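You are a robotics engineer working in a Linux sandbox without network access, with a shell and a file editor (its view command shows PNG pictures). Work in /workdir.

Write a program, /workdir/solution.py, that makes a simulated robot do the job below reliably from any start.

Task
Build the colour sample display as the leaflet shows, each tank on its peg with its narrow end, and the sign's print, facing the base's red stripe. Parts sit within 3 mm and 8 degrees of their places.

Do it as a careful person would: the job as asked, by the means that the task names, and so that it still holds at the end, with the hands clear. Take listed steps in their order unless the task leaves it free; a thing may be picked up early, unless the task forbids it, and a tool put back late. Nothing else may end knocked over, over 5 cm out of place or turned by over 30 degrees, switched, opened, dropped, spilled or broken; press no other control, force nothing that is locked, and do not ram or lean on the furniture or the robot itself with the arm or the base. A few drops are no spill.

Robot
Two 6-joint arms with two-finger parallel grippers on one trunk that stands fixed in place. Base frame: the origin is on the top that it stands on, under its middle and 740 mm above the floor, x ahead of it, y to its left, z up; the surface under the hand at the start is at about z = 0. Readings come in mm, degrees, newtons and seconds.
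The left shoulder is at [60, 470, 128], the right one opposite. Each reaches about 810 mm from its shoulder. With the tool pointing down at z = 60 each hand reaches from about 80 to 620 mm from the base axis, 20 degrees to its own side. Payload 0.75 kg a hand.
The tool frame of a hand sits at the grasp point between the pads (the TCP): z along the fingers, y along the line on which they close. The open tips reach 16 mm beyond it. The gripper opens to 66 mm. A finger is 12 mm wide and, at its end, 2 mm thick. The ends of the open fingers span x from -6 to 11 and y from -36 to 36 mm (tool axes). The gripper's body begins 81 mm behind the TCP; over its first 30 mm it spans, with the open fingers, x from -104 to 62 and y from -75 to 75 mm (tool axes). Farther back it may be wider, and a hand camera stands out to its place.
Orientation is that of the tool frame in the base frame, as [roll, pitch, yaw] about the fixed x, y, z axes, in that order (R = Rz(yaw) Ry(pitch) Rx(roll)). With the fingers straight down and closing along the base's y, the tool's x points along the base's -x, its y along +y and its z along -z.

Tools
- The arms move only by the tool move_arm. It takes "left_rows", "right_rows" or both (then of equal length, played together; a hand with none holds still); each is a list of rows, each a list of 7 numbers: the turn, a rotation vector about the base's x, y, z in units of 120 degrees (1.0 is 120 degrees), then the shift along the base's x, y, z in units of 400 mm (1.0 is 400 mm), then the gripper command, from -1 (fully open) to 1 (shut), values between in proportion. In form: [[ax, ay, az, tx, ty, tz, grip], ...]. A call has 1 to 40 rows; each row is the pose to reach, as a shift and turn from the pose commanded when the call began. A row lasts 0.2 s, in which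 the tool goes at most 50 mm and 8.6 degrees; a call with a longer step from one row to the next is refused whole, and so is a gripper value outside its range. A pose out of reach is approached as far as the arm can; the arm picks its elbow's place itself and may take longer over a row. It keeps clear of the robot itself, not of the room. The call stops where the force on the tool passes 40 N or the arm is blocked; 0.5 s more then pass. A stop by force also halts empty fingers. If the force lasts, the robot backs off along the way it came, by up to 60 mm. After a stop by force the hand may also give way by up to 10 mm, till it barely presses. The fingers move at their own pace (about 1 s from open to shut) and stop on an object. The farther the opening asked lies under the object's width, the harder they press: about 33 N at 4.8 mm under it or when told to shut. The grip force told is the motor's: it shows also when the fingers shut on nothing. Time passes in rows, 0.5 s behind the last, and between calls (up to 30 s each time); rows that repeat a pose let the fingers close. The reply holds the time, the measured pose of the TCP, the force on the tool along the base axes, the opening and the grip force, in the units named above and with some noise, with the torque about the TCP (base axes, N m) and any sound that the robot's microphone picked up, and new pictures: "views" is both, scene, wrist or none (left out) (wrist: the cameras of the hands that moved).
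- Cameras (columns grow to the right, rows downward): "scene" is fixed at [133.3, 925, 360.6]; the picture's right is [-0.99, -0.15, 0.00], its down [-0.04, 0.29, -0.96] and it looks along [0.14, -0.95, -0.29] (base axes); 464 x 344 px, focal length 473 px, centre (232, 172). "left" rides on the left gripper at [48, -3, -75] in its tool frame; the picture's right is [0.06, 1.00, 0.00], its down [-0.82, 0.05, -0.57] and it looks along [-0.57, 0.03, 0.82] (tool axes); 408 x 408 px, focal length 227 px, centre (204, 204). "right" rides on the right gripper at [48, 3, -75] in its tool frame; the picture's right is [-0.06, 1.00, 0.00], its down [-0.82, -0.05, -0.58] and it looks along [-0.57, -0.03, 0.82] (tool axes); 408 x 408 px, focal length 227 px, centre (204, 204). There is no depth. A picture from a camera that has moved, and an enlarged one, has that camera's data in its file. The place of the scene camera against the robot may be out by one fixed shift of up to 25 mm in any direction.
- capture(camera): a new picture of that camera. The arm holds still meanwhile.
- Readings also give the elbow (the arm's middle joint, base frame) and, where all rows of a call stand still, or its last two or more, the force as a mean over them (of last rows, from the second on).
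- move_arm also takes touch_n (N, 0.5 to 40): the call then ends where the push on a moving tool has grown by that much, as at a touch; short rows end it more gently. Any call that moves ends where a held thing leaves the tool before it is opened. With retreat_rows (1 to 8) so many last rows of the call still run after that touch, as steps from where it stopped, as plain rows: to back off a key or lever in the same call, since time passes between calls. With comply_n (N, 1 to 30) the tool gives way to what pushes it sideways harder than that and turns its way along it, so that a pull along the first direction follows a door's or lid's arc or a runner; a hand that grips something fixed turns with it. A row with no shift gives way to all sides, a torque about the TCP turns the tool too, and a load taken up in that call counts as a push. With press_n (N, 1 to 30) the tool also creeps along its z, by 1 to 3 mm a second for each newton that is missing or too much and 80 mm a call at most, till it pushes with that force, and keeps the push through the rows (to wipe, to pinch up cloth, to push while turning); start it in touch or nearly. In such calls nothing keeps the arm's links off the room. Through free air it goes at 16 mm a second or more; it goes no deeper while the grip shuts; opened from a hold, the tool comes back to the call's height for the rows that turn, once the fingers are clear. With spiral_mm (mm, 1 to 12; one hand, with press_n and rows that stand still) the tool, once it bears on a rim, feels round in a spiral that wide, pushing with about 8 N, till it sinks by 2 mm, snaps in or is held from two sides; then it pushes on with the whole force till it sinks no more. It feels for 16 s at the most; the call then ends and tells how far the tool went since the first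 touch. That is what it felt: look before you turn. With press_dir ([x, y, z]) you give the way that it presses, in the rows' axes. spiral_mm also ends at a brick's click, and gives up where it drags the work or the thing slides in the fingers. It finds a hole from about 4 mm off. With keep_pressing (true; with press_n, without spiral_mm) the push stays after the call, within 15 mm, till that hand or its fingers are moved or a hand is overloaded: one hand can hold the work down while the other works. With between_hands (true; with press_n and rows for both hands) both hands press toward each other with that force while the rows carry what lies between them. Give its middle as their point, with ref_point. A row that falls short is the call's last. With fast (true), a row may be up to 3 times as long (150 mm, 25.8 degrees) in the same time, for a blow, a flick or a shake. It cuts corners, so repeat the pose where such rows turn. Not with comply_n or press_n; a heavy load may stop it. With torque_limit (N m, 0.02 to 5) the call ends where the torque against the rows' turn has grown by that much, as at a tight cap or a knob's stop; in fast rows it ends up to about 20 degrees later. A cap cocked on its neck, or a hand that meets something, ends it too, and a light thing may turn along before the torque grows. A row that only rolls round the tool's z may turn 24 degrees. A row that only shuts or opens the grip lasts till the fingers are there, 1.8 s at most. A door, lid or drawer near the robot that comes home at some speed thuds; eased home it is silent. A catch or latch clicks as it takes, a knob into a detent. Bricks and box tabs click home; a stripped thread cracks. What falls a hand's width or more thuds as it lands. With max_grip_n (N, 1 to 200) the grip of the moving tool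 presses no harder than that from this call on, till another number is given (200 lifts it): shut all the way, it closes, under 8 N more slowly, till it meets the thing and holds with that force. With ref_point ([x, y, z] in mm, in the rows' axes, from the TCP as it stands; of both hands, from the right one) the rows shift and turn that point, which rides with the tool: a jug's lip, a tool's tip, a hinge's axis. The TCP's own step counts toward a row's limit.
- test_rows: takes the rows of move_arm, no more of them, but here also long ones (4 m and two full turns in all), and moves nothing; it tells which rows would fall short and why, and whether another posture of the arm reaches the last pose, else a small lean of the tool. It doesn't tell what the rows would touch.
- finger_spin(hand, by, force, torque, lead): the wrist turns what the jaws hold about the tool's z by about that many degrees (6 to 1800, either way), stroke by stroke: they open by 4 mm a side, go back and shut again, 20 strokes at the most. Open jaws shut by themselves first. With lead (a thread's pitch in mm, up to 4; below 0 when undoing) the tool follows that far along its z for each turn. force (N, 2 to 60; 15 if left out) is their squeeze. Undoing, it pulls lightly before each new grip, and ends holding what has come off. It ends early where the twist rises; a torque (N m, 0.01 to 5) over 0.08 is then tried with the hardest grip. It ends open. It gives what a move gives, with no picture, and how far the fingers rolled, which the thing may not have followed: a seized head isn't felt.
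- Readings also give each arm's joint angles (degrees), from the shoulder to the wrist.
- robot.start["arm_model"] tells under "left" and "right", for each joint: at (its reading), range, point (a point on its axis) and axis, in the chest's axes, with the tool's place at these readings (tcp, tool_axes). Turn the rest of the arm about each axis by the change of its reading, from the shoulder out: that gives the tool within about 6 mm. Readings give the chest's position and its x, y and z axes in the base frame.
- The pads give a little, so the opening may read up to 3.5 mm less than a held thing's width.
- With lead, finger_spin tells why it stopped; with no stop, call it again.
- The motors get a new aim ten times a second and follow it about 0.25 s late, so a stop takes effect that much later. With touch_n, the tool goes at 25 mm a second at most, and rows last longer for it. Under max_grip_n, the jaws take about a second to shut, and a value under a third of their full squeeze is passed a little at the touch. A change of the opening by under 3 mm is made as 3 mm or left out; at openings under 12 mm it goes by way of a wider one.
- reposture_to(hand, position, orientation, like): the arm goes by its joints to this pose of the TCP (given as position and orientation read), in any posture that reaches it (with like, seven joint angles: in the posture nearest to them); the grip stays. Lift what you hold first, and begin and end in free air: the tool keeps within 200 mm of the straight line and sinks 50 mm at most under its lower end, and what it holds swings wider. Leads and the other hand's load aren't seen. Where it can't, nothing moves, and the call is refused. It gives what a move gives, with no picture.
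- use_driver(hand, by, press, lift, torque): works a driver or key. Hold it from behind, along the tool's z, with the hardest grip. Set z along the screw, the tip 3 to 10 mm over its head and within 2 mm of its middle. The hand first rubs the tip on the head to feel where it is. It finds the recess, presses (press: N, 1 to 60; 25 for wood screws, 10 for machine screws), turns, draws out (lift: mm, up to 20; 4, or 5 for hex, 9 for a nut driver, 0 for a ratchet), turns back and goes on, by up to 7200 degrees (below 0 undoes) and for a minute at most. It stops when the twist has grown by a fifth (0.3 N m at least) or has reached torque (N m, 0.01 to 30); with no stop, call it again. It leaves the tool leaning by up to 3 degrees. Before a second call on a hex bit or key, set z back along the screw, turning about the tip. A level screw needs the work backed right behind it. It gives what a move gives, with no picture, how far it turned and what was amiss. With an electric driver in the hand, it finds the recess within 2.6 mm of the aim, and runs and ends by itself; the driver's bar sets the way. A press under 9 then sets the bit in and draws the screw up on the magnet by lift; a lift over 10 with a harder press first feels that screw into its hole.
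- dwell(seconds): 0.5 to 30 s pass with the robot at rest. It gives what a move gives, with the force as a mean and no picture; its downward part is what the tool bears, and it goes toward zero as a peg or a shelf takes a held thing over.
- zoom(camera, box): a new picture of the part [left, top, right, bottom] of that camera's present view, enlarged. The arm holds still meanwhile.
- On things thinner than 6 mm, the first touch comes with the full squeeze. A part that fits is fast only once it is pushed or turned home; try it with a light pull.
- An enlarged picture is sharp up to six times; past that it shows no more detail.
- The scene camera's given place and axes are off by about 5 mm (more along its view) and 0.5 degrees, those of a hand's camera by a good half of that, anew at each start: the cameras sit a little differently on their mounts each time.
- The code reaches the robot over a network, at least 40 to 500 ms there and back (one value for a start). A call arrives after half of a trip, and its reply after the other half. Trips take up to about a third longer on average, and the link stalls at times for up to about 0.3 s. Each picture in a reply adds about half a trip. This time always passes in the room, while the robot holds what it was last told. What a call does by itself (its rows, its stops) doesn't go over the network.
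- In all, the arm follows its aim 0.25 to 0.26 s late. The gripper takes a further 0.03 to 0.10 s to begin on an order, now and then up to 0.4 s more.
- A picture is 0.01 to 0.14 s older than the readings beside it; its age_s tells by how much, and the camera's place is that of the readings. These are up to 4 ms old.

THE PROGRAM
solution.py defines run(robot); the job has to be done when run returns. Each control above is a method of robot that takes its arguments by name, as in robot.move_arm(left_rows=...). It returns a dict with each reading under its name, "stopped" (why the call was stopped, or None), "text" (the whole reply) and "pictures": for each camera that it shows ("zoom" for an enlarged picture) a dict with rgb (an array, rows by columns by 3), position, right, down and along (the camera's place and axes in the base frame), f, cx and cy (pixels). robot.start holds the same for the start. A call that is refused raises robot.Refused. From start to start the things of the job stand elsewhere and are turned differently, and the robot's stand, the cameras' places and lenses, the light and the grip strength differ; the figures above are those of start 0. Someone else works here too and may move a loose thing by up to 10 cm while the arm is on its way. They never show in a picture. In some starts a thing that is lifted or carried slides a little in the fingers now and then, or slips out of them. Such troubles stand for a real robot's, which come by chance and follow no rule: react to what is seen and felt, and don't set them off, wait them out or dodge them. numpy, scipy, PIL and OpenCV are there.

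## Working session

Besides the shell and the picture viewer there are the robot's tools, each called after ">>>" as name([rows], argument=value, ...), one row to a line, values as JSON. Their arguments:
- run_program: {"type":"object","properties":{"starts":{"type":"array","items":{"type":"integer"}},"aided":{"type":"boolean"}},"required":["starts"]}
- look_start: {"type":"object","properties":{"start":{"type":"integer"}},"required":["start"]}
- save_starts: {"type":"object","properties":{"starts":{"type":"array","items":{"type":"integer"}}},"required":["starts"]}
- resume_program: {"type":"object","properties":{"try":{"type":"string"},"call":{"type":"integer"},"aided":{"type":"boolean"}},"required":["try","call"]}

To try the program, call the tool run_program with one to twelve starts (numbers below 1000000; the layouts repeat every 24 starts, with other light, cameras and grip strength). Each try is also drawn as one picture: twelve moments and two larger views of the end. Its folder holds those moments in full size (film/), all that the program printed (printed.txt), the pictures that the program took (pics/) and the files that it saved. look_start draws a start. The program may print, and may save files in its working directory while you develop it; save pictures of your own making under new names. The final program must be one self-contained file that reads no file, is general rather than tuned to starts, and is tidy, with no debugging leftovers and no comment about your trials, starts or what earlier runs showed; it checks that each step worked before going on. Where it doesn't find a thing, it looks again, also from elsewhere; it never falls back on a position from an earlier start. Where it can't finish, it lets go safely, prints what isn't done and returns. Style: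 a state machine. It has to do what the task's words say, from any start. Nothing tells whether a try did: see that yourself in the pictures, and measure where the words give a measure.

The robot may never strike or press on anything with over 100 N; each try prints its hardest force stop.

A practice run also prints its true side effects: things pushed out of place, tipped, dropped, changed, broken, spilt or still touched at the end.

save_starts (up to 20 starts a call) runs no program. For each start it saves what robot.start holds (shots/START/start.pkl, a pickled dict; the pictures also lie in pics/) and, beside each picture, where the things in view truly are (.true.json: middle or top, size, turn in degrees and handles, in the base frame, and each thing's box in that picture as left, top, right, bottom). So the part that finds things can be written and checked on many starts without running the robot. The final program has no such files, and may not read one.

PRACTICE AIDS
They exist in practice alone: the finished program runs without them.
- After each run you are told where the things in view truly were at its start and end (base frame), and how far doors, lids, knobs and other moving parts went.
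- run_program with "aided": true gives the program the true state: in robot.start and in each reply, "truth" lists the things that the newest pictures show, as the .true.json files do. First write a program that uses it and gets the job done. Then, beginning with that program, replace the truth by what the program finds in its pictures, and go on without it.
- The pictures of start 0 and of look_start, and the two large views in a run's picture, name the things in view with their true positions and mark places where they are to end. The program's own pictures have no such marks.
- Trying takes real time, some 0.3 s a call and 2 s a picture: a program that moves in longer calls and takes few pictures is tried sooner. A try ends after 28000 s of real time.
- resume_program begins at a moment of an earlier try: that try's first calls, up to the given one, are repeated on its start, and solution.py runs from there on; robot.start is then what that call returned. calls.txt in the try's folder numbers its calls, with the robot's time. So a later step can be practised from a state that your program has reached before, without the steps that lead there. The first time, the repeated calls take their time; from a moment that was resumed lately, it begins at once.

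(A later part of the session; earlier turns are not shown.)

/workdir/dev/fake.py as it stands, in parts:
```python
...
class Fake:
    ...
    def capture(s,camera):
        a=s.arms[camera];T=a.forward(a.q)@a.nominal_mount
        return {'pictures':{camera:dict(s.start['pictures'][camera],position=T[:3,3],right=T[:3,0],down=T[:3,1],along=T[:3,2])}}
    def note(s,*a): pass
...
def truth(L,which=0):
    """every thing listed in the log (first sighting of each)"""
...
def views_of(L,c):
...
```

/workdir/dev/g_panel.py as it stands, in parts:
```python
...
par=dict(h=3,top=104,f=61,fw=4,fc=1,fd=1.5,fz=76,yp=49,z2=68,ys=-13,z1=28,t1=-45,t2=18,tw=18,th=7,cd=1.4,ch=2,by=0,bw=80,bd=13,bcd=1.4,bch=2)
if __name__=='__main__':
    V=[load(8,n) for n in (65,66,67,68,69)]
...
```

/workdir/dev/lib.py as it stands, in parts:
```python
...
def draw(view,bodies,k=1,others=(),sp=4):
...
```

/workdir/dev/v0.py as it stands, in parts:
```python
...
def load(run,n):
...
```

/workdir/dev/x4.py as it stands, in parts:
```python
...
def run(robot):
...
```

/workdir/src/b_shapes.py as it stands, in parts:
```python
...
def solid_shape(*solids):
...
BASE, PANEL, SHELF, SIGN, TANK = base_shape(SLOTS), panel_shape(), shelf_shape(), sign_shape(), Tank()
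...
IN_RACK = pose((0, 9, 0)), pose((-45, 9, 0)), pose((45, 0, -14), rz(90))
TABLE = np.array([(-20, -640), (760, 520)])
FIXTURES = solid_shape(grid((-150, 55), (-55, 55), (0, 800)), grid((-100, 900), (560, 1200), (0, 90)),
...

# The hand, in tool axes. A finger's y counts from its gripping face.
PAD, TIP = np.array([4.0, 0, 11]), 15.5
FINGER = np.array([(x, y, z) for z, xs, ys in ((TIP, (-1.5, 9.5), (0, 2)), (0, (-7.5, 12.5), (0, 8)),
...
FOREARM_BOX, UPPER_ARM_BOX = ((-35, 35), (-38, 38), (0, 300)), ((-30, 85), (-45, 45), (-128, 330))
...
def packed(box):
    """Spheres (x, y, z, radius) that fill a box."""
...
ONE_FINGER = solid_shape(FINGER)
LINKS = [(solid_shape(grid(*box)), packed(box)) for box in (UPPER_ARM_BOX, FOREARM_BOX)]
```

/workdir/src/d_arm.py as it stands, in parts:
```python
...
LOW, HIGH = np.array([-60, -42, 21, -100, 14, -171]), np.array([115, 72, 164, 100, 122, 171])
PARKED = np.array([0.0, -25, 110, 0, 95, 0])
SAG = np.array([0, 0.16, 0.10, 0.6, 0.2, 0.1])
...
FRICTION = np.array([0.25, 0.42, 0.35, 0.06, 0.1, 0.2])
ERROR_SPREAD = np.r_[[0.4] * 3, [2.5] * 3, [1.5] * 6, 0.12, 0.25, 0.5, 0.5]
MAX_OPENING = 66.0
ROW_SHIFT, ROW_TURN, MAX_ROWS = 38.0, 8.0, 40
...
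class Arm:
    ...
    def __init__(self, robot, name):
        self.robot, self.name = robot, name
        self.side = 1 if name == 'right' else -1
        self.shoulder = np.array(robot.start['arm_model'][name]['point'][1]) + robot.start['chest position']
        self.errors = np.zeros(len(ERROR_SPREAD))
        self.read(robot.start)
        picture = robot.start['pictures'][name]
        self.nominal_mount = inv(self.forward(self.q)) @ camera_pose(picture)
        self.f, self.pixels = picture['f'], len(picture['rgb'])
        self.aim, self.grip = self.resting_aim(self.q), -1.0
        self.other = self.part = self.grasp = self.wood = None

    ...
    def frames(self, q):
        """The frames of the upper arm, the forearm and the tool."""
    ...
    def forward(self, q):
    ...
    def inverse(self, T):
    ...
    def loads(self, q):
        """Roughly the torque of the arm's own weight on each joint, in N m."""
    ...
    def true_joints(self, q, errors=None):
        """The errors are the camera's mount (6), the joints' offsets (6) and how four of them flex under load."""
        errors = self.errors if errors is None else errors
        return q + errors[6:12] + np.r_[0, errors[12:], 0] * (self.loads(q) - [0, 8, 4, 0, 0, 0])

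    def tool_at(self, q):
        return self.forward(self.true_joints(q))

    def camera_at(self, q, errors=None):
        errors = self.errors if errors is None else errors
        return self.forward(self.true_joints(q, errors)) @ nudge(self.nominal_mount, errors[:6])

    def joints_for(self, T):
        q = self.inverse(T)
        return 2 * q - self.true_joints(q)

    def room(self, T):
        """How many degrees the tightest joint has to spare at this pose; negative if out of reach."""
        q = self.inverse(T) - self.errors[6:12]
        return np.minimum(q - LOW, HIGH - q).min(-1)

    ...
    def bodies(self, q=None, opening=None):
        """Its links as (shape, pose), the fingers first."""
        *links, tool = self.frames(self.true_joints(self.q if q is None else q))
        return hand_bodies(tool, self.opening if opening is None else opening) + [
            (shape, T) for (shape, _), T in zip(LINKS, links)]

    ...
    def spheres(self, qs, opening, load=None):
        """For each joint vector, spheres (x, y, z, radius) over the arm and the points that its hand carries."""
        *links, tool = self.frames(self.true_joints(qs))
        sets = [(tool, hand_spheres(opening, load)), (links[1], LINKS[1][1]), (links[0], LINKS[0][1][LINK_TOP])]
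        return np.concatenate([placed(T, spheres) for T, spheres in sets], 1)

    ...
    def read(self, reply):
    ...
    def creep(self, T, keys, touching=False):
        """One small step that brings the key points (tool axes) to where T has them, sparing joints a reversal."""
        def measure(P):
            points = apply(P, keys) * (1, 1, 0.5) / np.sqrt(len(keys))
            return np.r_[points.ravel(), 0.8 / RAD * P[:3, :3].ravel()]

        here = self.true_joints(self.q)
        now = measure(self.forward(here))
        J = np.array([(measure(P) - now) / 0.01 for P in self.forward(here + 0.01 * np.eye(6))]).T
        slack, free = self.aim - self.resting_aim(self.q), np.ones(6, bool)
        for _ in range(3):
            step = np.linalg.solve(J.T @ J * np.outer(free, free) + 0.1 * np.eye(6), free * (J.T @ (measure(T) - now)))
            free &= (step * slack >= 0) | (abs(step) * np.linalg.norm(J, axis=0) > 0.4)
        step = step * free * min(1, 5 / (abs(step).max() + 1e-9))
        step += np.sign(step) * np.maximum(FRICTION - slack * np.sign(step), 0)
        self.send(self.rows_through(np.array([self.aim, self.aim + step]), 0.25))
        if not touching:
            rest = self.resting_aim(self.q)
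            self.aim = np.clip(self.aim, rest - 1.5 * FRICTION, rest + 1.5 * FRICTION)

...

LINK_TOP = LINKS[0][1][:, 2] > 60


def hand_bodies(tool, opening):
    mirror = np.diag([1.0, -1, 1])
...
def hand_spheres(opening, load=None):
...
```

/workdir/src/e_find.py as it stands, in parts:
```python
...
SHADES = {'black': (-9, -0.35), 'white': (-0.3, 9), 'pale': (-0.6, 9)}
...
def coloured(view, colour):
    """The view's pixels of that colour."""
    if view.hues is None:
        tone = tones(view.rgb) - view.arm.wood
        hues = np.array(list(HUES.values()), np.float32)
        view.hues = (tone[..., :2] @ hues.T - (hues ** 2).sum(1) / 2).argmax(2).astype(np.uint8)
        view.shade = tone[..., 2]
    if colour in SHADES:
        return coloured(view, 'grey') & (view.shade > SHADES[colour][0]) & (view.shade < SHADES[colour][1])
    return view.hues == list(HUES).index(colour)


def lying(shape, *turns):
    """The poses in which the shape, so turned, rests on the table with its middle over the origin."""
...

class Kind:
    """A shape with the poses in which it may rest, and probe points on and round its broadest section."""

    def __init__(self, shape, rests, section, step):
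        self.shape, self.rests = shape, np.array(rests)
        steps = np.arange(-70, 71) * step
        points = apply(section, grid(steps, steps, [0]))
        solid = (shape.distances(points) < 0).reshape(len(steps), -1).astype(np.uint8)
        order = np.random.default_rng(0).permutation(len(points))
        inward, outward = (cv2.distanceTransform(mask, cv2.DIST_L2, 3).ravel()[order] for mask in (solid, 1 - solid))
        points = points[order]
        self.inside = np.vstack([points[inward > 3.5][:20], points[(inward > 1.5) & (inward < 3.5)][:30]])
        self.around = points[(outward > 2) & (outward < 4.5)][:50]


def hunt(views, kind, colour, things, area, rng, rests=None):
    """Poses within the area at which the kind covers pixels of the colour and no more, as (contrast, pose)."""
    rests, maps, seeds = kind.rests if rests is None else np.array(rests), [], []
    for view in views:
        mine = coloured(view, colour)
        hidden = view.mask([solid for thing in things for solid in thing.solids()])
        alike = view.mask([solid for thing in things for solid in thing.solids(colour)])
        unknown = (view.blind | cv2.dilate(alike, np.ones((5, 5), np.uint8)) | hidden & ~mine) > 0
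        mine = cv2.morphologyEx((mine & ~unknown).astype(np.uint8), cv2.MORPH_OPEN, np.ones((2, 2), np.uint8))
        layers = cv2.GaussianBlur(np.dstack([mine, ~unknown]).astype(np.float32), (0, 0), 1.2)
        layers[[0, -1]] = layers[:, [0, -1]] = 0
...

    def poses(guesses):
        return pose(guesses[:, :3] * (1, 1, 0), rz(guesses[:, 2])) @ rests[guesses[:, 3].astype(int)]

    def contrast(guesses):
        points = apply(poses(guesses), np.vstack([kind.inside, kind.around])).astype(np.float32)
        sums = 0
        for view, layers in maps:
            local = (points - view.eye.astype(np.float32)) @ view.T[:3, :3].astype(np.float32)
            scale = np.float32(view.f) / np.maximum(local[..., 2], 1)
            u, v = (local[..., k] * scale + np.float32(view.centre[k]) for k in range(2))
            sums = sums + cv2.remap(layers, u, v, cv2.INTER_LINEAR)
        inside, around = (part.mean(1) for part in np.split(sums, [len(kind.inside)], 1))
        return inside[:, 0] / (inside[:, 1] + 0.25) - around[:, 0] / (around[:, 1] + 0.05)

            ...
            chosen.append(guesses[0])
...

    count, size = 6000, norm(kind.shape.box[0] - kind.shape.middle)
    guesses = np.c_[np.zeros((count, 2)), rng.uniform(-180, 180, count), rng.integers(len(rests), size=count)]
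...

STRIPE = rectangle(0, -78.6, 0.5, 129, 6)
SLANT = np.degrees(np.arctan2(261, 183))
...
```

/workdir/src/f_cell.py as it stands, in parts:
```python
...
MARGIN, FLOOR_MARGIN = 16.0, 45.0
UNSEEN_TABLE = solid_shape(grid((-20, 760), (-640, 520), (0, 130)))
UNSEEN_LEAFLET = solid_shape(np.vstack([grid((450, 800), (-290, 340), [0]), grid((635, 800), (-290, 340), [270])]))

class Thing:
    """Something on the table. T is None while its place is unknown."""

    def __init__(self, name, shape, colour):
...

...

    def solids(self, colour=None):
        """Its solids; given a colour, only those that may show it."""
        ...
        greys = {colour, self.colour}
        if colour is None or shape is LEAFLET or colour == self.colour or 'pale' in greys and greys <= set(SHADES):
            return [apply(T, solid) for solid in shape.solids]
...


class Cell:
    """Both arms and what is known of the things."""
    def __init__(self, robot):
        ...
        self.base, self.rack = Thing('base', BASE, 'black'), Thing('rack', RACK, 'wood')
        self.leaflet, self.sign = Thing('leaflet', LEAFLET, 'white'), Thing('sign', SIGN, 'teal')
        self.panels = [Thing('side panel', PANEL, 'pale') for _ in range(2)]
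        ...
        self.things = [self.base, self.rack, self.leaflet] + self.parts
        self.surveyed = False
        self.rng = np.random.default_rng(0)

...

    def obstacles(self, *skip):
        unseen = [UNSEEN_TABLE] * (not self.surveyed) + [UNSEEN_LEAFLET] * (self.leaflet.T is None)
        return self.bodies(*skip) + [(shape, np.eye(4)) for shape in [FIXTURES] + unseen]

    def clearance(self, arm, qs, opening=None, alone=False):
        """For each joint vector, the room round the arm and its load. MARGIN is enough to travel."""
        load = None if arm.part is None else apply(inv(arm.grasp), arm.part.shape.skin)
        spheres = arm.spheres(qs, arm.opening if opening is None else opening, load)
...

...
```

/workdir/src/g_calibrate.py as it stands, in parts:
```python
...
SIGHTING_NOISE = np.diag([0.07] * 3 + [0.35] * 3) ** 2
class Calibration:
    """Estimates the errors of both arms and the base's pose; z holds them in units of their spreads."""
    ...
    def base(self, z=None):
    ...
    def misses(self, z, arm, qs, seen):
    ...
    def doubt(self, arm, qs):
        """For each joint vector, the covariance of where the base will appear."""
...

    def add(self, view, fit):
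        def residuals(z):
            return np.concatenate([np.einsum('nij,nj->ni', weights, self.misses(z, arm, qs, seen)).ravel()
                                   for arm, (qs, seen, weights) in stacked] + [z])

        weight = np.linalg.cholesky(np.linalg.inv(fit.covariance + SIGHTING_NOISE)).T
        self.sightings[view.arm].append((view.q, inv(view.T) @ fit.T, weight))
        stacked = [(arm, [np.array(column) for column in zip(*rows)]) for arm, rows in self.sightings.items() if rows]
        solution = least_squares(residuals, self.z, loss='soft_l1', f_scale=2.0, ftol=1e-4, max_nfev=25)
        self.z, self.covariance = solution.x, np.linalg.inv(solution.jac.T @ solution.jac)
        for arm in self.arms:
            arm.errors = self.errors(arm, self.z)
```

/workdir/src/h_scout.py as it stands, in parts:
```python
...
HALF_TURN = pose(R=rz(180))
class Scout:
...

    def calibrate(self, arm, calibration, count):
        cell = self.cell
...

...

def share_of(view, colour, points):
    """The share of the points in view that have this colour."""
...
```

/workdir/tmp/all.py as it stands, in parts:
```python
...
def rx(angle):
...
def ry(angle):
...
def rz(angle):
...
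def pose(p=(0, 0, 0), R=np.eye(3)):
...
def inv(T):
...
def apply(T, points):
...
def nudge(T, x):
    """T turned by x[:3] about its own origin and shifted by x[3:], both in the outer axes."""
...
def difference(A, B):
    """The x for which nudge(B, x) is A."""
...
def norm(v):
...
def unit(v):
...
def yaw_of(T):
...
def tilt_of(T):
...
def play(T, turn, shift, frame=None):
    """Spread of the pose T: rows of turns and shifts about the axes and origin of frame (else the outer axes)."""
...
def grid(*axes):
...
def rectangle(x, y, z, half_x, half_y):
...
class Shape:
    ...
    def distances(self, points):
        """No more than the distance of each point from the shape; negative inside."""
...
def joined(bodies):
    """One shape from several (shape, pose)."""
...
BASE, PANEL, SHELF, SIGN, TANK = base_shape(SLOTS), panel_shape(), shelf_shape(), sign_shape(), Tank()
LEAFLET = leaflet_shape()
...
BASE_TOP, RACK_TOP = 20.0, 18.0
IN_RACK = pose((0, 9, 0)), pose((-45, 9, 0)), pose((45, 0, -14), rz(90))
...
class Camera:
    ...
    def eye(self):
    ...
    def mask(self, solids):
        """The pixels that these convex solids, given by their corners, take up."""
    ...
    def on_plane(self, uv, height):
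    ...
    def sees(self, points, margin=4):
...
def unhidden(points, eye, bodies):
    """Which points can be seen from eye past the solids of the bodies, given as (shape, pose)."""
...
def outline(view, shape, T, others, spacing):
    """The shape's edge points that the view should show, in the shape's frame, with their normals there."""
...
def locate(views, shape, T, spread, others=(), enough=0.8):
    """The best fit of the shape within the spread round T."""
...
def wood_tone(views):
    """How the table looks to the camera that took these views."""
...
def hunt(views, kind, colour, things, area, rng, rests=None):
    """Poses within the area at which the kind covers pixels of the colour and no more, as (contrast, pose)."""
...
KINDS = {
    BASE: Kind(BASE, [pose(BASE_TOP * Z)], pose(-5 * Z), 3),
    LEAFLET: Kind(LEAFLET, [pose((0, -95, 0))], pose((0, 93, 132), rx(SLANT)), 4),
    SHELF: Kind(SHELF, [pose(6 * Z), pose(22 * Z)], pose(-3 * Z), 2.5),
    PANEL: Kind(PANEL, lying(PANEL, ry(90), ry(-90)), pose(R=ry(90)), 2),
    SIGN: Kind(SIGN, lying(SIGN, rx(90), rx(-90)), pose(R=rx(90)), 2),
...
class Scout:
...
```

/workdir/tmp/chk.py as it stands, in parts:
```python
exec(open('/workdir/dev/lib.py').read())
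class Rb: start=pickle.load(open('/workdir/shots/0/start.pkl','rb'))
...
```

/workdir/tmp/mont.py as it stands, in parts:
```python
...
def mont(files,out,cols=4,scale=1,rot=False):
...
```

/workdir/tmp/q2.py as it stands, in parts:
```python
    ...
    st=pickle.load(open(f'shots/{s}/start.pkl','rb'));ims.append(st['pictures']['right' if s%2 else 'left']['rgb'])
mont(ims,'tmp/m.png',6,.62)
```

```bash
cd /workdir && cat > dev/ed.py <<'E'
def sub(p,a,b,n=1):
    p='/workdir/src/'+p if '/' not in p else p
    s=open(p).read();assert a in s,(p,a);open(p,'w').write(s.replace(a,b,n))
def between(p,a,b,new):
    p='/workdir/src/'+p if '/' not in p else p
    s=open(p).read();i=s.index(a);j=len(s) if b is None else s.index(b,i);open(p,'w').write(s[:i]+new+s[j:])
E
python3 - <<'E'
import sys;sys.path.insert(0,'/workdir/dev')
from ed import *
p='d_arm.py'
sub(p,"ERROR_SPREAD = np.r_[[0.4] * 3, [2.5] * 3, [1.5] * 6, 0.12, 0.25, 0.5, 0.5]","ERROR_SPREAD = np.r_[[0.35] * 3, [2.5] * 3, 1.2, 0.6, 0.6, 3.5, 2, 2, 0.06, 0.2, 0.3, 0.3, [3.5] * 3]")
sub(p,"PARKED = np.array([0.0, -25, 110, 0, 95, 0])","PARKED = np.array([14.0, -22, 100, 0, 102, 0])")
sub(p,'''        """The errors are the camera's mount (6), the joints' offsets (6) and how four of them flex under load."""
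        errors = self.errors if errors is None else errors
        return q + errors[6:12] + np.r_[0, errors[12:], 0] * (self.loads(q) - [0, 8, 4, 0, 0, 0])

    def tool_at(self, q):
        return self.forward(self.true_joints(q))

    def camera_at(self, q, errors=None):
        errors = self.errors if errors is None else errors
        return self.forward(self.true_joints(q, errors)) @ nudge(self.nominal_mount, errors[:6])

    def joints_for(self, T):
        q = self.inverse(T)
        return 2 * q - self.true_joints(q)
''','''        """The errors: the camera's mount (6), the joints' offsets (6), their flex under load (4), a shift (3)."""
        errors = self.errors if errors is None else errors
        return q + errors[6:12] + np.r_[0, errors[12:16], 0] * (self.loads(q) - [0, 8, 4, 0, 0, 0])

    def true_frames(self, q, errors=None):
        errors = self.errors if errors is None else errors
        return [pose(errors[16:]) @ T for T in self.frames(self.true_joints(q, errors))]

    def tool_at(self, q):
        return self.true_frames(q)[2]

    def camera_at(self, q, errors=None):
        errors = self.errors if errors is None else errors
        return self.true_frames(q, errors)[2] @ nudge(self.nominal_mount, errors[:6])

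    def joints_for(self, T):
        q = self.inverse(pose(-self.errors[16:]) @ T)
        return 2 * q - self.true_joints(q)
''')
sub(p,'''        q = self.inverse(T) - self.errors[6:12]
''','''        q = self.inverse(pose(-self.errors[16:]) @ T) - self.errors[6:12]
''')
sub(p,"*links, tool = self.frames(self.true_joints(self.q if q is None else q))","*links, tool = self.true_frames(self.q if q is None else q)")
sub(p,'''        *links, tool = self.frames(self.true_joints(qs))
        sets = [(tool, hand_spheres(opening, load)), (links[1], LINKS[1][1]), (links[0], LINKS[0][1][LINK_TOP])]''','''        upper, fore, tool = self.true_frames(qs)
        sets = [(tool, hand_spheres(opening, load) + (0, 0, 0, self.slop)), (fore, LINKS[1][1]), (upper, ELBOW_SPHERES)]''')
sub(p,'''        here = self.true_joints(self.q)
        now = measure(self.forward(here))
        J = np.array([(measure(P) - now) / 0.01 for P in self.forward(here + 0.01 * np.eye(6))]).T''','''        now = measure(self.tool)
        J = np.array([(measure(P) - now) / 0.01 for P in self.tool_at(self.q + 0.01 * np.eye(6))]).T''')
sub(p,"self.errors = np.zeros(len(ERROR_SPREAD))","self.errors, self.slop = np.zeros(len(ERROR_SPREAD)), UNCALIBRATED_SLOP")
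sub(p,"MAX_OPENING = 66.0","UNCALIBRATED_SLOP, MAX_OPENING = 25.0, 66.0")
sub(p,"LINK_TOP = LINKS[0][1][:, 2] > 60\n\n\n","")
p='b_shapes.py'
between(p,"TABLE = np.array","\n# The hand, in tool axes","""
# The room: the corners of the table at their farthest, and what stands on it besides the job.
TABLE = np.array([(-60, -700), (800, 520)])
FIXTURES = solid_shape(grid((-150, 55), (-55, 55), (0, 800)), grid((600, 900), (260, 900), (0, 320)),
                       *(grid((-20, 140), (y - 80, y + 80), (0, 70)) for y in (-470, 470)))
""")
sub(p,"LINKS = [(solid_shape(grid(*box)), packed(box)) for box in (UPPER_ARM_BOX, FOREARM_BOX)]","""LINKS = [(solid_shape(grid(*box)), packed(box)) for box in (UPPER_ARM_BOX, FOREARM_BOX)]
ELBOW_SPHERES = LINKS[0][1][LINKS[0][1][:, 2] > 150]""")
p='f_cell.py'
between(p,"UNSEEN_TABLE =","\n\nclass Thing","""UNSEEN_TABLE = solid_shape(grid((-60, 800), (-700, 900), (0, 110)))
UNSEEN_LEAFLET = solid_shape(np.vstack([grid((460, 800), (-270, 320), [0]), grid((645, 800), (-270, 320), [270])]))
WALLS = solid_shape(grid((0, 200), (-200, 2000), (0, 900)), grid((-2000, 200), (-200, 0), (0, 900)))
CLUTTER = solid_shape(grid((150, 900), (0, 600), (0, 80)))
NEAREST_CORNER = np.array([735.0, -580, 0])
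""")
between(p,"    def obstacles(","    def clearance(",'''    def obstacles(self, *skip):
        """The things, the room, and whatever may be where nothing has been located yet."""
        fixed = [FIXTURES] + [UNSEEN_TABLE] * (self.rack.T is None) + [UNSEEN_LEAFLET] * (self.leaflet.T is None)
        bodies = self.bodies(*skip) + [(shape, np.eye(4)) for shape in fixed] + [(WALLS, pose(self.corner))]
        return bodies if self.rack.T is None else bodies + [(CLUTTER, pose((self.rack.T[1, 3] + 92) * Y))]

''')
sub(p,"self.surveyed = False","self.corner = NEAREST_CORNER")
p='g_calibrate.py'
between(p,"    def add(",None,'''    def add(self, view, fit):
        """Takes in one sighting of the base. A sighting that the others contradict is thrown out."""
        weight = np.linalg.cholesky(np.linalg.inv(fit.covariance + SIGHTING_NOISE)).T
        mine = self.sightings[view.arm]
        mine.append((view.q, inv(view.T) @ fit.T, weight))
        self.solve()
        faults = np.linalg.norm(self.faults(self.z, view.arm), axis=1)
        if faults.max() > 12:
            del mine[faults.argmax()]
            self.solve()

    def faults(self, z, arm):
        qs, seen, weights = map(np.array, zip(*self.sightings[arm]))
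        return np.einsum('nij,nj->ni', weights, self.misses(z, arm, qs, seen))

    def solve(self):
        def residuals(z):
            return np.concatenate([self.faults(z, arm).ravel() for arm in self.arms if self.sightings[arm]] + [z])

        solution = least_squares(residuals, self.z, loss='soft_l1', f_scale=2.5, ftol=1e-4, max_nfev=20)
        self.z, self.covariance = solution.x, np.linalg.inv(solution.jac.T @ solution.jac)
        for arm in self.arms:
            arm.errors = self.errors(arm, self.z)
            arm.slop = UNCALIBRATED_SLOP * max(1 - len(self.sightings[arm]) / 4, 0)
''')
E
cat > dev/c3.py <<'E'
"""replays the calibration of logged runs and keeps the result"""
from fake import *
def replay(run):
    s=int(run.split('_')[1]);L=log.read(run);f=Fake(s%24);f.start=dict(L[0][2]);f.start['pictures']={k:dict(p,rgb=p['rgb']) for k,p in f.start['pictures'].items()}
    c=Cell(f);sc=Scout(c);V=views_of(L,c)
    for a in c.arms: a.wood=wood_tone([v for v in V if v.arm is a][:6])
    cf=f'tmp/calz{run}.pkl'
    if not os.path.exists(cf):
        b=[t for t in truth(L) if 'base' in t['name']][0];cal=Calibration(c.arms,pose(np.add(b['centre'],[0,0,10]),rz(b['yaw'])));out=[]
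        for a in c.arms:
            for v in [v for v in V if v.arm is a][6:]:
                v.T=a.camera_at(v.q);ft=locate([v],BASE,cal.base(),1.3*np.linalg.cholesky(cal.doubt(a,v.q[None])[0]).T);d=difference(ft.T,cal.base())
                out.append(f'{ft.quality:.2f}:{norm(d[:3]):.1f}/{norm(d[3:]):.1f}');cal.add(v,ft)
        print(run,' '.join(out),[len(x) for x in cal.sightings.values()],cal.base()[:3,3]-b['centre'],yaw_of(cal.base())-b['yaw'])
        pickle.dump((c.left.errors,c.right.errors,cal.base()),open(cf,'wb'))
    c.left.errors,c.right.errors,c.base.T=pickle.load(open(cf,'rb'))
    for a in c.arms: a.slop=0
    sc.views=views_of(L,c)
    return L,c,sc
if __name__=='__main__':
    for s in (12,14,15,16,20,23): replay(f'12_{s}')
E
python3 dev/c3.py
```

```text
12_12 0.88:4.8/14.2 0.85:1.8/6.8 0.90:1.2/3.8 0.95:0.4/2.1 0.90:0.1/0.4 0.89:0.1/1.0 0.94:0.2/0.9 0.74:0.1/0.6 0.97:4.5/15.2 0.84:0.9/9.9 0.89:0.3/2.0 0.86:0.2/0.6 0.87:0.1/0.8 0.89:0.1/1.0 0.96:0.1/0.4 0.84:0.1/0.5 0.93:0.1/0.2 [8, 9] [3.62 1.98 9.97] -0.2307160770726142
12_14 0.93:4.2/11.1 0.87:1.5/8.8 0.93:0.2/2.2 0.96:0.1/0.9 0.96:0.1/0.6 0.89:0.2/0.5 0.84:0.1/0.8 0.92:0.1/0.5 0.91:1.4/6.1 0.99:1.0/15.8 0.99:0.2/1.9 0.97:0.3/0.6 0.98:0.2/1.0 0.99:0.0/0.4 0.98:0.1/0.5 0.97:0.1/0.1 0.99:0.1/0.8 [8, 9] [-1.39 -1.03  9.96] 0.6518829073765424
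12_15 0.97:3.2/16.4 0.88:3.9/32.1 0.95:0.1/2.6 0.98:0.1/0.5 0.98:0.2/1.1 0.94:0.1/1.0 0.96:0.2/1.4 0.97:0.0/1.1 0.96:9.2/45.6 0.93:1.5/17.2 0.85:0.1/3.5 0.88:0.8/2.2 0.83:0.2/3.0 0.83:0.3/0.8 0.81:0.1/1.6 0.89:0.1/0.2 0.84:0.2/0.5 [8, 9] [-1.74 -1.61  9.9 ] 0.5087080574929743
12_16 0.87:3.8/8.6 0.93:1.4/9.0 0.86:0.1/0.8 0.87:0.1/1.5 0.86:0.1/0.3 0.86:0.1/0.2 0.80:0.2/0.6 0.84:0.1/0.3 0.98:4.5/16.4 0.97:0.9/9.6 0.91:0.3/1.1 0.97:0.3/1.6 0.91:0.1/0.9 0.90:0.1/0.3 0.94:0.0/0.3 0.97:0.1/1.4 0.93:0.1/0.1 [8, 9] [5.61 0.9  9.93] 0.36508258348361267
12_20 0.84:5.5/21.5 0.89:1.8/14.3 0.87:0.1/4.5 0.79:0.2/1.5 0.92:0.3/2.0 0.91:0.4/2.0 0.90:0.2/1.5 0.92:0.1/1.3 0.94:3.3/22.8 0.95:2.2/13.5 0.98:0.3/0.5 0.98:0.4/1.3 0.96:0.3/2.5 0.93:0.2/0.7 0.99:0.1/2.1 0.97:0.1/0.4 0.98:0.1/0.5 [8, 9] [ 4.18 -0.52 10.  ] 0.20083092449550577
12_23 0.92:3.9/32.9 0.96:3.7/20.6 0.92:0.3/2.0 0.93:0.2/3.1 0.91:0.1/0.6 0.95:0.1/1.3 0.95:0.1/0.4 0.84:0.1/0.1 0.97:9.8/68.5 0.93:0.7/2.5 0.99:0.1/4.3 0.93:0.1/1.1 0.95:0.7/1.3 0.97:0.2/0.6 0.97:0.1/1.4 0.97:0.1/1.4 0.98:0.1/1.0 [8, 9] [  1.94 -10.23   9.97] -1.361060187641968
```

```bash
cd /workdir && cat > tmp/q.py <<'E'
import sys;sys.path.insert(0,'dev')
from c3 import *
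ims=[]
for s in (12,15,20,23):
    L,c,sc=replay(f'12_{s}');V=sc.views;t=time.time()
    tr=[t_ for t_ in truth(L) if 'leaflet' in t_['name']]
    H=hunt(V,KINDS[LEAFLET],'white',[c.base],np.array([(400,-300),(800,300)]),c.rng)
    print([(t_['centre'],t_['yaw']) for t_ in tr],[(round(float(k),2),apply(T,[0,95,0])[:2].round().tolist(),round(yaw_of(T))) for k,T in H[:3]],round(time.time()-t,2))
    T=H[0][1];best=sorted(V,key=lambda v:-len(outline(v,LEAFLET,T,[],4)[0]))[:3]
    ft=locate(best,LEAFLET,T,play(T,(2,.2,4),(10,10,2),T));print(ft.quality,difference(ft.T,T))
    ims+=[draw(v,[(LEAFLET,ft.T)],1,sp=2) for v in best]
mont(ims,'tmp/m.png',4,1)
E
python3 tmp/q.py
```

```text
[] [(0.57, [669.0, -6.0], -87), (0.49, [674.0, 149.0], -91), (0.41, [663.0, 31.0], -47)] 2.4
0.8097145326329839 [-0.05 -0.18 -2.24  5.12  4.91  0.37]
[] [(0.49, [635.0, 53.0], -85), (0.35, [495.0, 123.0], 37), (0.33, [628.0, 72.0], 121)] 2.42
0.8986310822179928 [-0.06 -0.81 -8.38 11.75 20.89 -1.  ]
[] [(0.62, [568.0, 51.0], -94), (0.52, [662.0, 139.0], -90), (0.4, [688.0, 15.0], -19)] 2.53
0.564697922931588 [  0.02   0.24  -1.41  -0.3  -34.43  -0.77]
[] [(0.54, [644.0, 12.0], -90), (0.54, [642.0, -150.0], -91), (0.38, [635.0, -45.0], -47)] 2.52
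0.6655426483504071 [ 0.03  0.41 -0.09  3.32 -2.71  0.17]
```

View /workdir/tmp/m.png

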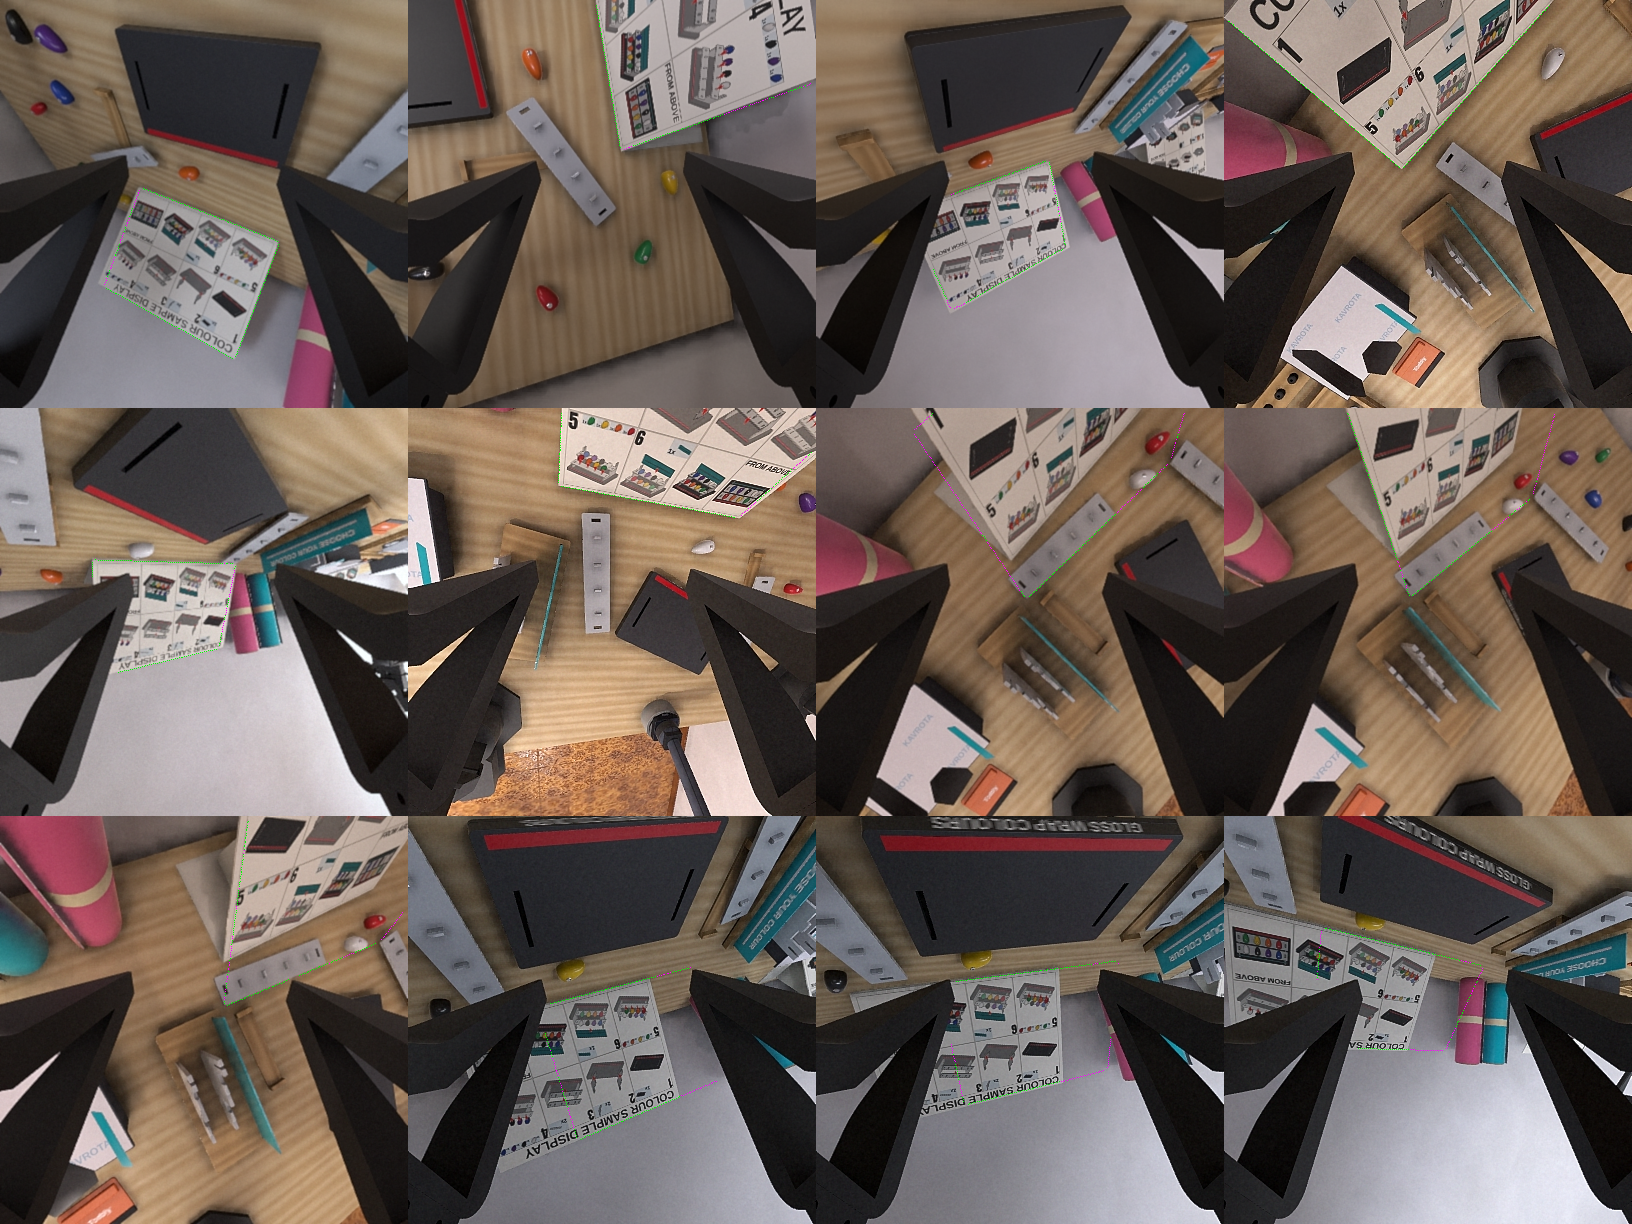

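```bash
cd /workdir && python3 - <<'E'
import sys;sys.path.insert(0,'/workdir/dev')
from ed import *
p='e_find.py'
sub(p,'''    if colour in SHADES:
''','''    if colour == 'printed':
        return ~coloured(view, 'wood')
    if colour in SHADES:
''')
between(p,"class Kind:","def hunt(",'''def probes(shape, section, step):
    """Points on the shape and just round it, in the plane of its broadest section."""
    steps = np.arange(-70, 71) * step
    points = apply(section, grid(steps, steps, [0]))
    solid = (shape.distances(points) < 0).reshape(len(steps), -1).astype(np.uint8)
    order = np.random.default_rng(0).permutation(len(points))
    inward, outward = (cv2.distanceTransform(mask, cv2.DIST_L2, 3).ravel()[order] for mask in (solid, 1 - solid))
    points = points[order]
    return (np.vstack([points[inward > 3.5][:15], points[(inward > 1.5) & (inward < 3.5)][:25]]),
            points[(outward > 2) & (outward < 4.5)][:40])


class Kind:
    """How a shape is found: its probes, the poses in which it may rest, and how far off a find may be."""

    def __init__(self, shape, inside_and_around, rests, turn, shift):
        self.shape, (self.inside, self.around), self.rests = shape, inside_and_around, np.array(rests)
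        self.turn, self.shift = turn, shift

    def spread(self, T):
        level = pose(apply(T, self.shape.middle), rz(yaw_of(T)) if tilt_of(T) < 45 else np.eye(3))
        return play(T, self.turn, self.shift, level)


''')
sub(p,'''def hunt(views, kind, colour, things, area, rng, rests=None):''','''def hunt(views, kind, colour, things, area, rng):''')
between(p,"    rests, maps, seeds =","    def poses(",'''    rests, maps = kind.rests, []
    for view in views:
        mine = coloured(view, colour)
        hidden = view.mask([solid for thing in things for solid in thing.solids()])
        alike = view.mask([solid for thing in things for solid in thing.solids(colour)])
        unknown = (view.blind | cv2.dilate(alike, np.ones((5, 5), np.uint8)) | hidden & ~mine) > 0
        mine = cv2.morphologyEx((mine & ~unknown).astype(np.uint8), cv2.MORPH_OPEN, np.ones((2, 2), np.uint8))
        pixels = np.argwhere(mine)[:, ::-1]
        spots, rays = view.on_plane(pixels, 20), unit(view.rays(pixels))
        rays = rays[((spots[:, :2] > area[0]) & (spots[:, :2] < area[1])).all(1) & (rays[:, 2] < -0.5)]
        if len(rays) > 12:
            layers = cv2.GaussianBlur(np.dstack([mine, ~unknown]).astype(np.float32), (0, 0), 1.2)
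            layers[[0, -1]] = layers[:, [0, -1]] = 0
            maps.append((view, layers, np.c_[np.broadcast_to(view.eye, rays.shape), rays]))
    if not maps:
        return []
    seeds = np.vstack([seeds for _, _, seeds in maps])

''')
sub(p,"        for view, layers in maps:","        for view, layers, _ in maps:")
sub(p,"count, size = 6000,","count, size = 4000,")
between(p,"STRIPE = rectangle",None,'''def on_leaflet(xs, ups):
    return apply(pose((0, 1, 2), rx(55)), grid(xs, ups, [0]))


STRIPE = rectangle(0, -78.6, 0.5, 129, 6)
STOCK = joined(list(zip((PANEL, PANEL, SIGN), IN_RACK)))
KINDS = {kind.shape: kind for kind in (
    Kind(BASE, probes(BASE, pose(-5 * Z), 3), [pose(BASE_TOP * Z)], (0.2, 0.2, 3), (6, 6, 0.7)),
    Kind(LEAFLET, (on_leaflet((-198, -180, -90, 0, 90, 180, 198), (12, 35, 80, 150)), np.vstack([
        on_leaflet((-226, 226), (0, 15, 30, 50, 75)), grid(range(-200, 201, 40), [-13], [0])])),
        [pose((0, -95, 0))], (0.5, 0.2, 4), (12, 9, 1.5)),
    Kind(STOCK, [apply(IN_RACK[2], points) for points in probes(SIGN, pose(R=rx(90)), 2.5)], [pose(RACK_TOP * Z)],
         (0.5, 0.5, 2), (6, 6, 1)),
    Kind(SHELF, probes(SHELF, pose(-3 * Z), 2.5),
         [pose(6 * Z), pose(22 * Z), pose(15 * Z, ry(5)), pose(20 * Z, rx(17))], (7, 3, 2), (5, 4, 4)),
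    Kind(PANEL, probes(PANEL, pose(R=ry(90)), 2), lying(PANEL, ry(90), ry(-90)), (6, 6, 4), (5, 5, 6)),
    Kind(SIGN, probes(SIGN, pose(R=rx(90)), 2), lying(SIGN, rx(90), rx(-90)), (6, 6, 3), (5, 5, 6)),
    Kind(TANK, probes(TANK, pose(11 * Z), 1.6), [np.eye(4)], (0.5, 0.5, 10), (3, 3, 1)))}
''')
sub('f_cell.py',"Thing('leaflet', LEAFLET, 'white')","Thing('leaflet', LEAFLET, 'printed')")
sub('f_cell.py',"if colour is None or shape is LEAFLET or colour == self.colour or","if colour is None or 'printed' in greys or colour == self.colour or")
p='h_scout.py'
sub(p,"    def calibrate(self",'''    def identify(self, thing, views, shape=None, area=TABLE):
        """Fits, best first, at the places where the views show the thing's colour in its shape."""
        shape, cell = shape or thing.shape, self.cell
        kind, fits = KINDS[shape], []
        others = [other for other in cell.things if other.T is not None and other is not thing]
        bodies = [other.body for other in others]
        finds = hunt(views, kind, thing.colour, others, area, cell.rng)
        for contrast, T in finds[:4]:
            if contrast > max(0.2, 0.6 * finds[0][0]):
                clearest = sorted(views, key=lambda view: -clarity(view, kind, T, bodies))[:3]
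                for guess in (T, turned_round(shape, T))[:1 + (shape in (TANK, STOCK))]:
                    fits.append(locate(clearest, shape, guess, kind.spread(guess), bodies))
                    fits[-1].contrast=contrast
        return sorted(fits, key=lambda fit: -fit.quality)

    def calibrate(self''')
sub(p,"def share_of(",'''def turned_round(shape, T):
    """T with half a turn about the upright through the middle of what the shape shows in colour."""
    middle = pose(apply(T, KINDS[shape].inside.mean(0)))
    return middle @ HALF_TURN @ inv(middle) @ T


def clarity(camera, kind, T, bodies):
    """How much of the shape the camera has in view, and how near and how squarely."""
    points = apply(T, kind.inside)
    way = camera.eye - points.mean(0)
    share = (camera.sees(points) & unhidden(points, camera.eye, bodies)).mean()
    return share ** 2 * way[2] / norm(way) ** 2


def share_of(''')
E
cat > dev/d1.py <<'E'
from c3 import *
import lay
def nearest(tr,name,T,shape):
    P=apply(T,shape.middle);ts=[t for t in tr if name in t['name']]
    if not ts: return '?'
    t=min(ts,key=lambda t:norm(P-t['centre']));return f"{norm((P-t['centre'])[:2]):.0f}/{P[2]-t['centre'][2]:.0f}/{(yaw_of(T)-t['yaw']+180)%360-180:.0f}"
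for s in map(int,sys.argv[1:]):
    L,c,sc=replay(f'12_{s}');V=[v for a in c.arms for v in [v for v in sc.views if v.arm is a][:6]];tr=truth(L);out=[]
    def go(th,name,**k):
        t=time.time();F=sc.identify(th,V,**k);sh=k.get('shape',th.shape)
        out.append(f'{name[:4]} '+' '.join(f"{f.contrast:.2f},{f.quality:.2f}:"+(nearest(tr,name,f.T@IN_RACK[2],SIGN) if sh is STOCK else nearest(tr,name,f.T,sh)) for f in F[:3])+f' {time.time()-t:.1f}s');return F[0].T if F else None
    T=go(c.sign,'sign',shape=STOCK);c.rack.T=T
    for th,P in zip(c.panels+[c.sign],IN_RACK): th.T=T@P
    for th in c.shelves: th.T=go(th,'pegged')
    c.leaflet.T=go(c.leaflet,'leaflet',area=np.array([(400,-300),(800,300)]));print(s,apply(c.leaflet.T,[0,95,0]),yaw_of(c.leaflet.T))
    for th in c.tanks: th.T=go(th,th.colour+' sample')
    print('\n'.join('   '+o for o in out))
E
python3 dev/d1.py 12 15 20 23
```

```text
12 [669.37  -8.97   2.19] -89.34627885337933
   sign 0.29,0.34:444/-0/34 0.31,0.31:426/-0/80 0.31,0.28:404/-0/-101 9.3s
   pegg 0.62,0.87:2/-2/0 0.82,0.85:5/-1/0 0.63,0.83:5/-3/-1 2.7s
   pegg 0.68,0.89:5/1/180 0.67,0.86:5/-2/-1 0.75,0.84:5/-2/-1 2.3s
   leaf 0.87,0.64:? 0.55,0.54:? 0.56,0.45:? 2.9s
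   blue 0.64,0.77:5/-1/2 0.64,0.74:4/-1/4 0.64,0.64:6/-0/-163 4.8s
   purp 0.64,0.83:4/-1/2 0.62,0.79:4/-1/3 0.46,0.70:10/-1/-41 4.5s
   blac 0.52,0.40:564/-0/-7 0.51,0.40:564/-0/-6 0.52,0.40:565/-1/169 5.1s
   whit 0.60,0.62:144/-0/151 0.68,0.62:155/-0/151 0.63,0.61:155/-0/151 4.5s
   red  0.79,0.70:5/-1/-0 0.74,0.69:5/-0/-1 0.53,0.67:4/-0/6 5.8s
   oran 0.57,0.67:6/-0/0 0.51,0.66:8/-1/3 0.61,0.64:6/-0/2 4.9s
   yell 0.60,0.68:7/-0/-3 0.62,0.67:6/-0/172 0.62,0.67:7/-0/-2 5.6s
   gree 0.62,0.73:7/-0/-3 0.59,0.72:9/-0/-6 0.51,0.64:12/-0/-44 5.1s
15 [647.61  59.3   -2.9 ] -92.98944672933123
   sign 0.24,0.31:400/-0/-84 0.25,0.28:422/-0/-137 0.24,0.24:426/0/96 8.6s
   pegg 0.86,0.89:7/0/0 0.77,0.88:7/-0/0 0.80,0.86:3/-1/1 1.1s
   pegg 0.80,0.86:3/-1/1 0.86,0.84:3/-1/1 0.83,0.84:3/-1/-179 2.3s
   leaf 0.91,0.95:? 0.63,0.63:? 0.55,0.57:? 3.2s
   blue 0.69,0.72:4/-0/-2 0.71,0.69:4/-0/-4 0.71,0.62:5/-1/164 4.6s
   purp 0.53,0.73:2/-0/-5 0.52,0.70:3/-0/-6 0.49,0.66:5/-0/13 5.0s
   blac 0.76,0.57:256/-0/-12 0.58,0.51:910/-0/-30 0.70,0.49:202/-0/138 4.2s
   whit 0.58,0.78:3/-1/-4 0.63,0.78:3/-0/0 0.63,0.60:11/-0/-179 5.2s
   red  0.70,0.70:2/-0/7 0.69,0.69:2/-0/6 0.50,0.64:6/-0/-33 4.7s
   oran 0.58,0.72:3/-0/-1 0.56,0.71:4/0/-4 0.56,0.67:6/-0/176 5.7s
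   yell 0.64,0.74:2/-0/-4 0.61,0.72:2/-1/-5 0.64,0.57:10/-0/174 5.1s
   gree 0.64,0.69:2/-0/-3 0.62,0.68:3/-0/-7 0.56,0.62:7/-0/-27 4.8s
20 [664.03 -17.13   1.66] -89.05562852769044
   sign 0.33,0.76:5/-0/-0 0.35,0.76:5/-0/-0 0.34,0.49:411/-0/90 7.8s
   pegg 0.72,0.91:3/1/180 0.64,0.91:3/1/-0 0.75,0.89:4/3/-1 1.1s
   pegg 0.72,0.66:59/5/-1 0.64,0.65:60/4/179 0.68,0.63:60/8/-1 4.1s
   leaf 0.88,0.66:? 0.57,0.50:? 2.0s
   blue 0.66,0.74:1/-0/-5 0.61,0.73:1/-0/-5 0.51,0.68:1/-0/-10 4.1s
   purp 0.65,0.81:3/-1/-1 0.68,0.80:2/-0/2 0.47,0.79:2/-0/-1 4.6s
   blac 0.67,0.44:690/-0/138 0.54,0.42:718/-0/-30 0.54,0.41:701/-0/130 5.3s
   whit 0.62,0.86:4/-0/-1 0.62,0.86:4/0/-1 0.54,0.84:4/0/2 4.9s
   red  0.68,0.78:4/-0/5 0.61,0.77:4/-0/6 0.52,0.67:4/-0/2 5.3s
   oran 0.55,0.72:2/-0/-2 0.51,0.72:2/-0/-1 0.49,0.70:1/-1/-4 5.5s
   yell 0.47,0.79:5/-1/-9 0.48,0.78:6/-1/-12 0.59,0.77:2/-0/0 4.8s
   gree 0.78,0.81:4/-0/3 0.68,0.81:4/-0/2 0.54,0.63:9/-0/44 5.5s
23 [ 641.89 -148.06    1.66] -90.21571515681569
   sign 0.29,0.28:398/0/-122 0.28,0.27:376/-0/-73 0.29,0.24:406/0/60 9.0s
   pegg 0.62,0.71:20/3/179 0.75,0.69:10/1/179 0.78,0.69:10/1/-1 3.6s
   pegg 0.68,0.69:10/0/-1 0.78,0.69:10/1/-1 0.65,0.68:10/0/179 4.8s
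   leaf 0.89,0.79:? 0.56,0.57:? 0.54,0.54:? 4.1s
   blue 0.71,0.60:11/-0/-6 0.75,0.60:11/-0/-5 0.71,0.54:14/-0/179 5.7s
   purp 0.64,0.72:16/-0/-2 0.61,0.71:15/-1/-2 0.61,0.58:18/-0/170 4.2s
   blac 0.58,0.54:836/-1/-73 0.66,0.52:67/-0/-66 0.58,0.48:846/-0/109 3.9s
   whit 0.78,0.50:297/-0/98 0.78,0.49:309/-0/-61 0.75,0.49:304/-0/156 4.4s
   red  0.58,0.67:12/-0/-7 0.56,0.67:12/-1/-5 0.49,0.65:12/-0/-11 4.0s
   oran 0.61,0.70:10/-0/-2 0.57,0.69:10/-1/-3 0.48,0.65:11/-1/-6 4.5s
   yell 0.63,0.76:13/-0/-1 0.63,0.71:10/-0/-3 0.54,0.64:9/-0/-5 4.9s
   gree 0.66,0.71:8/-0/-3 0.63,0.69:8/-0/-4 0.47,0.59:10/-1/-14 5.3s
```

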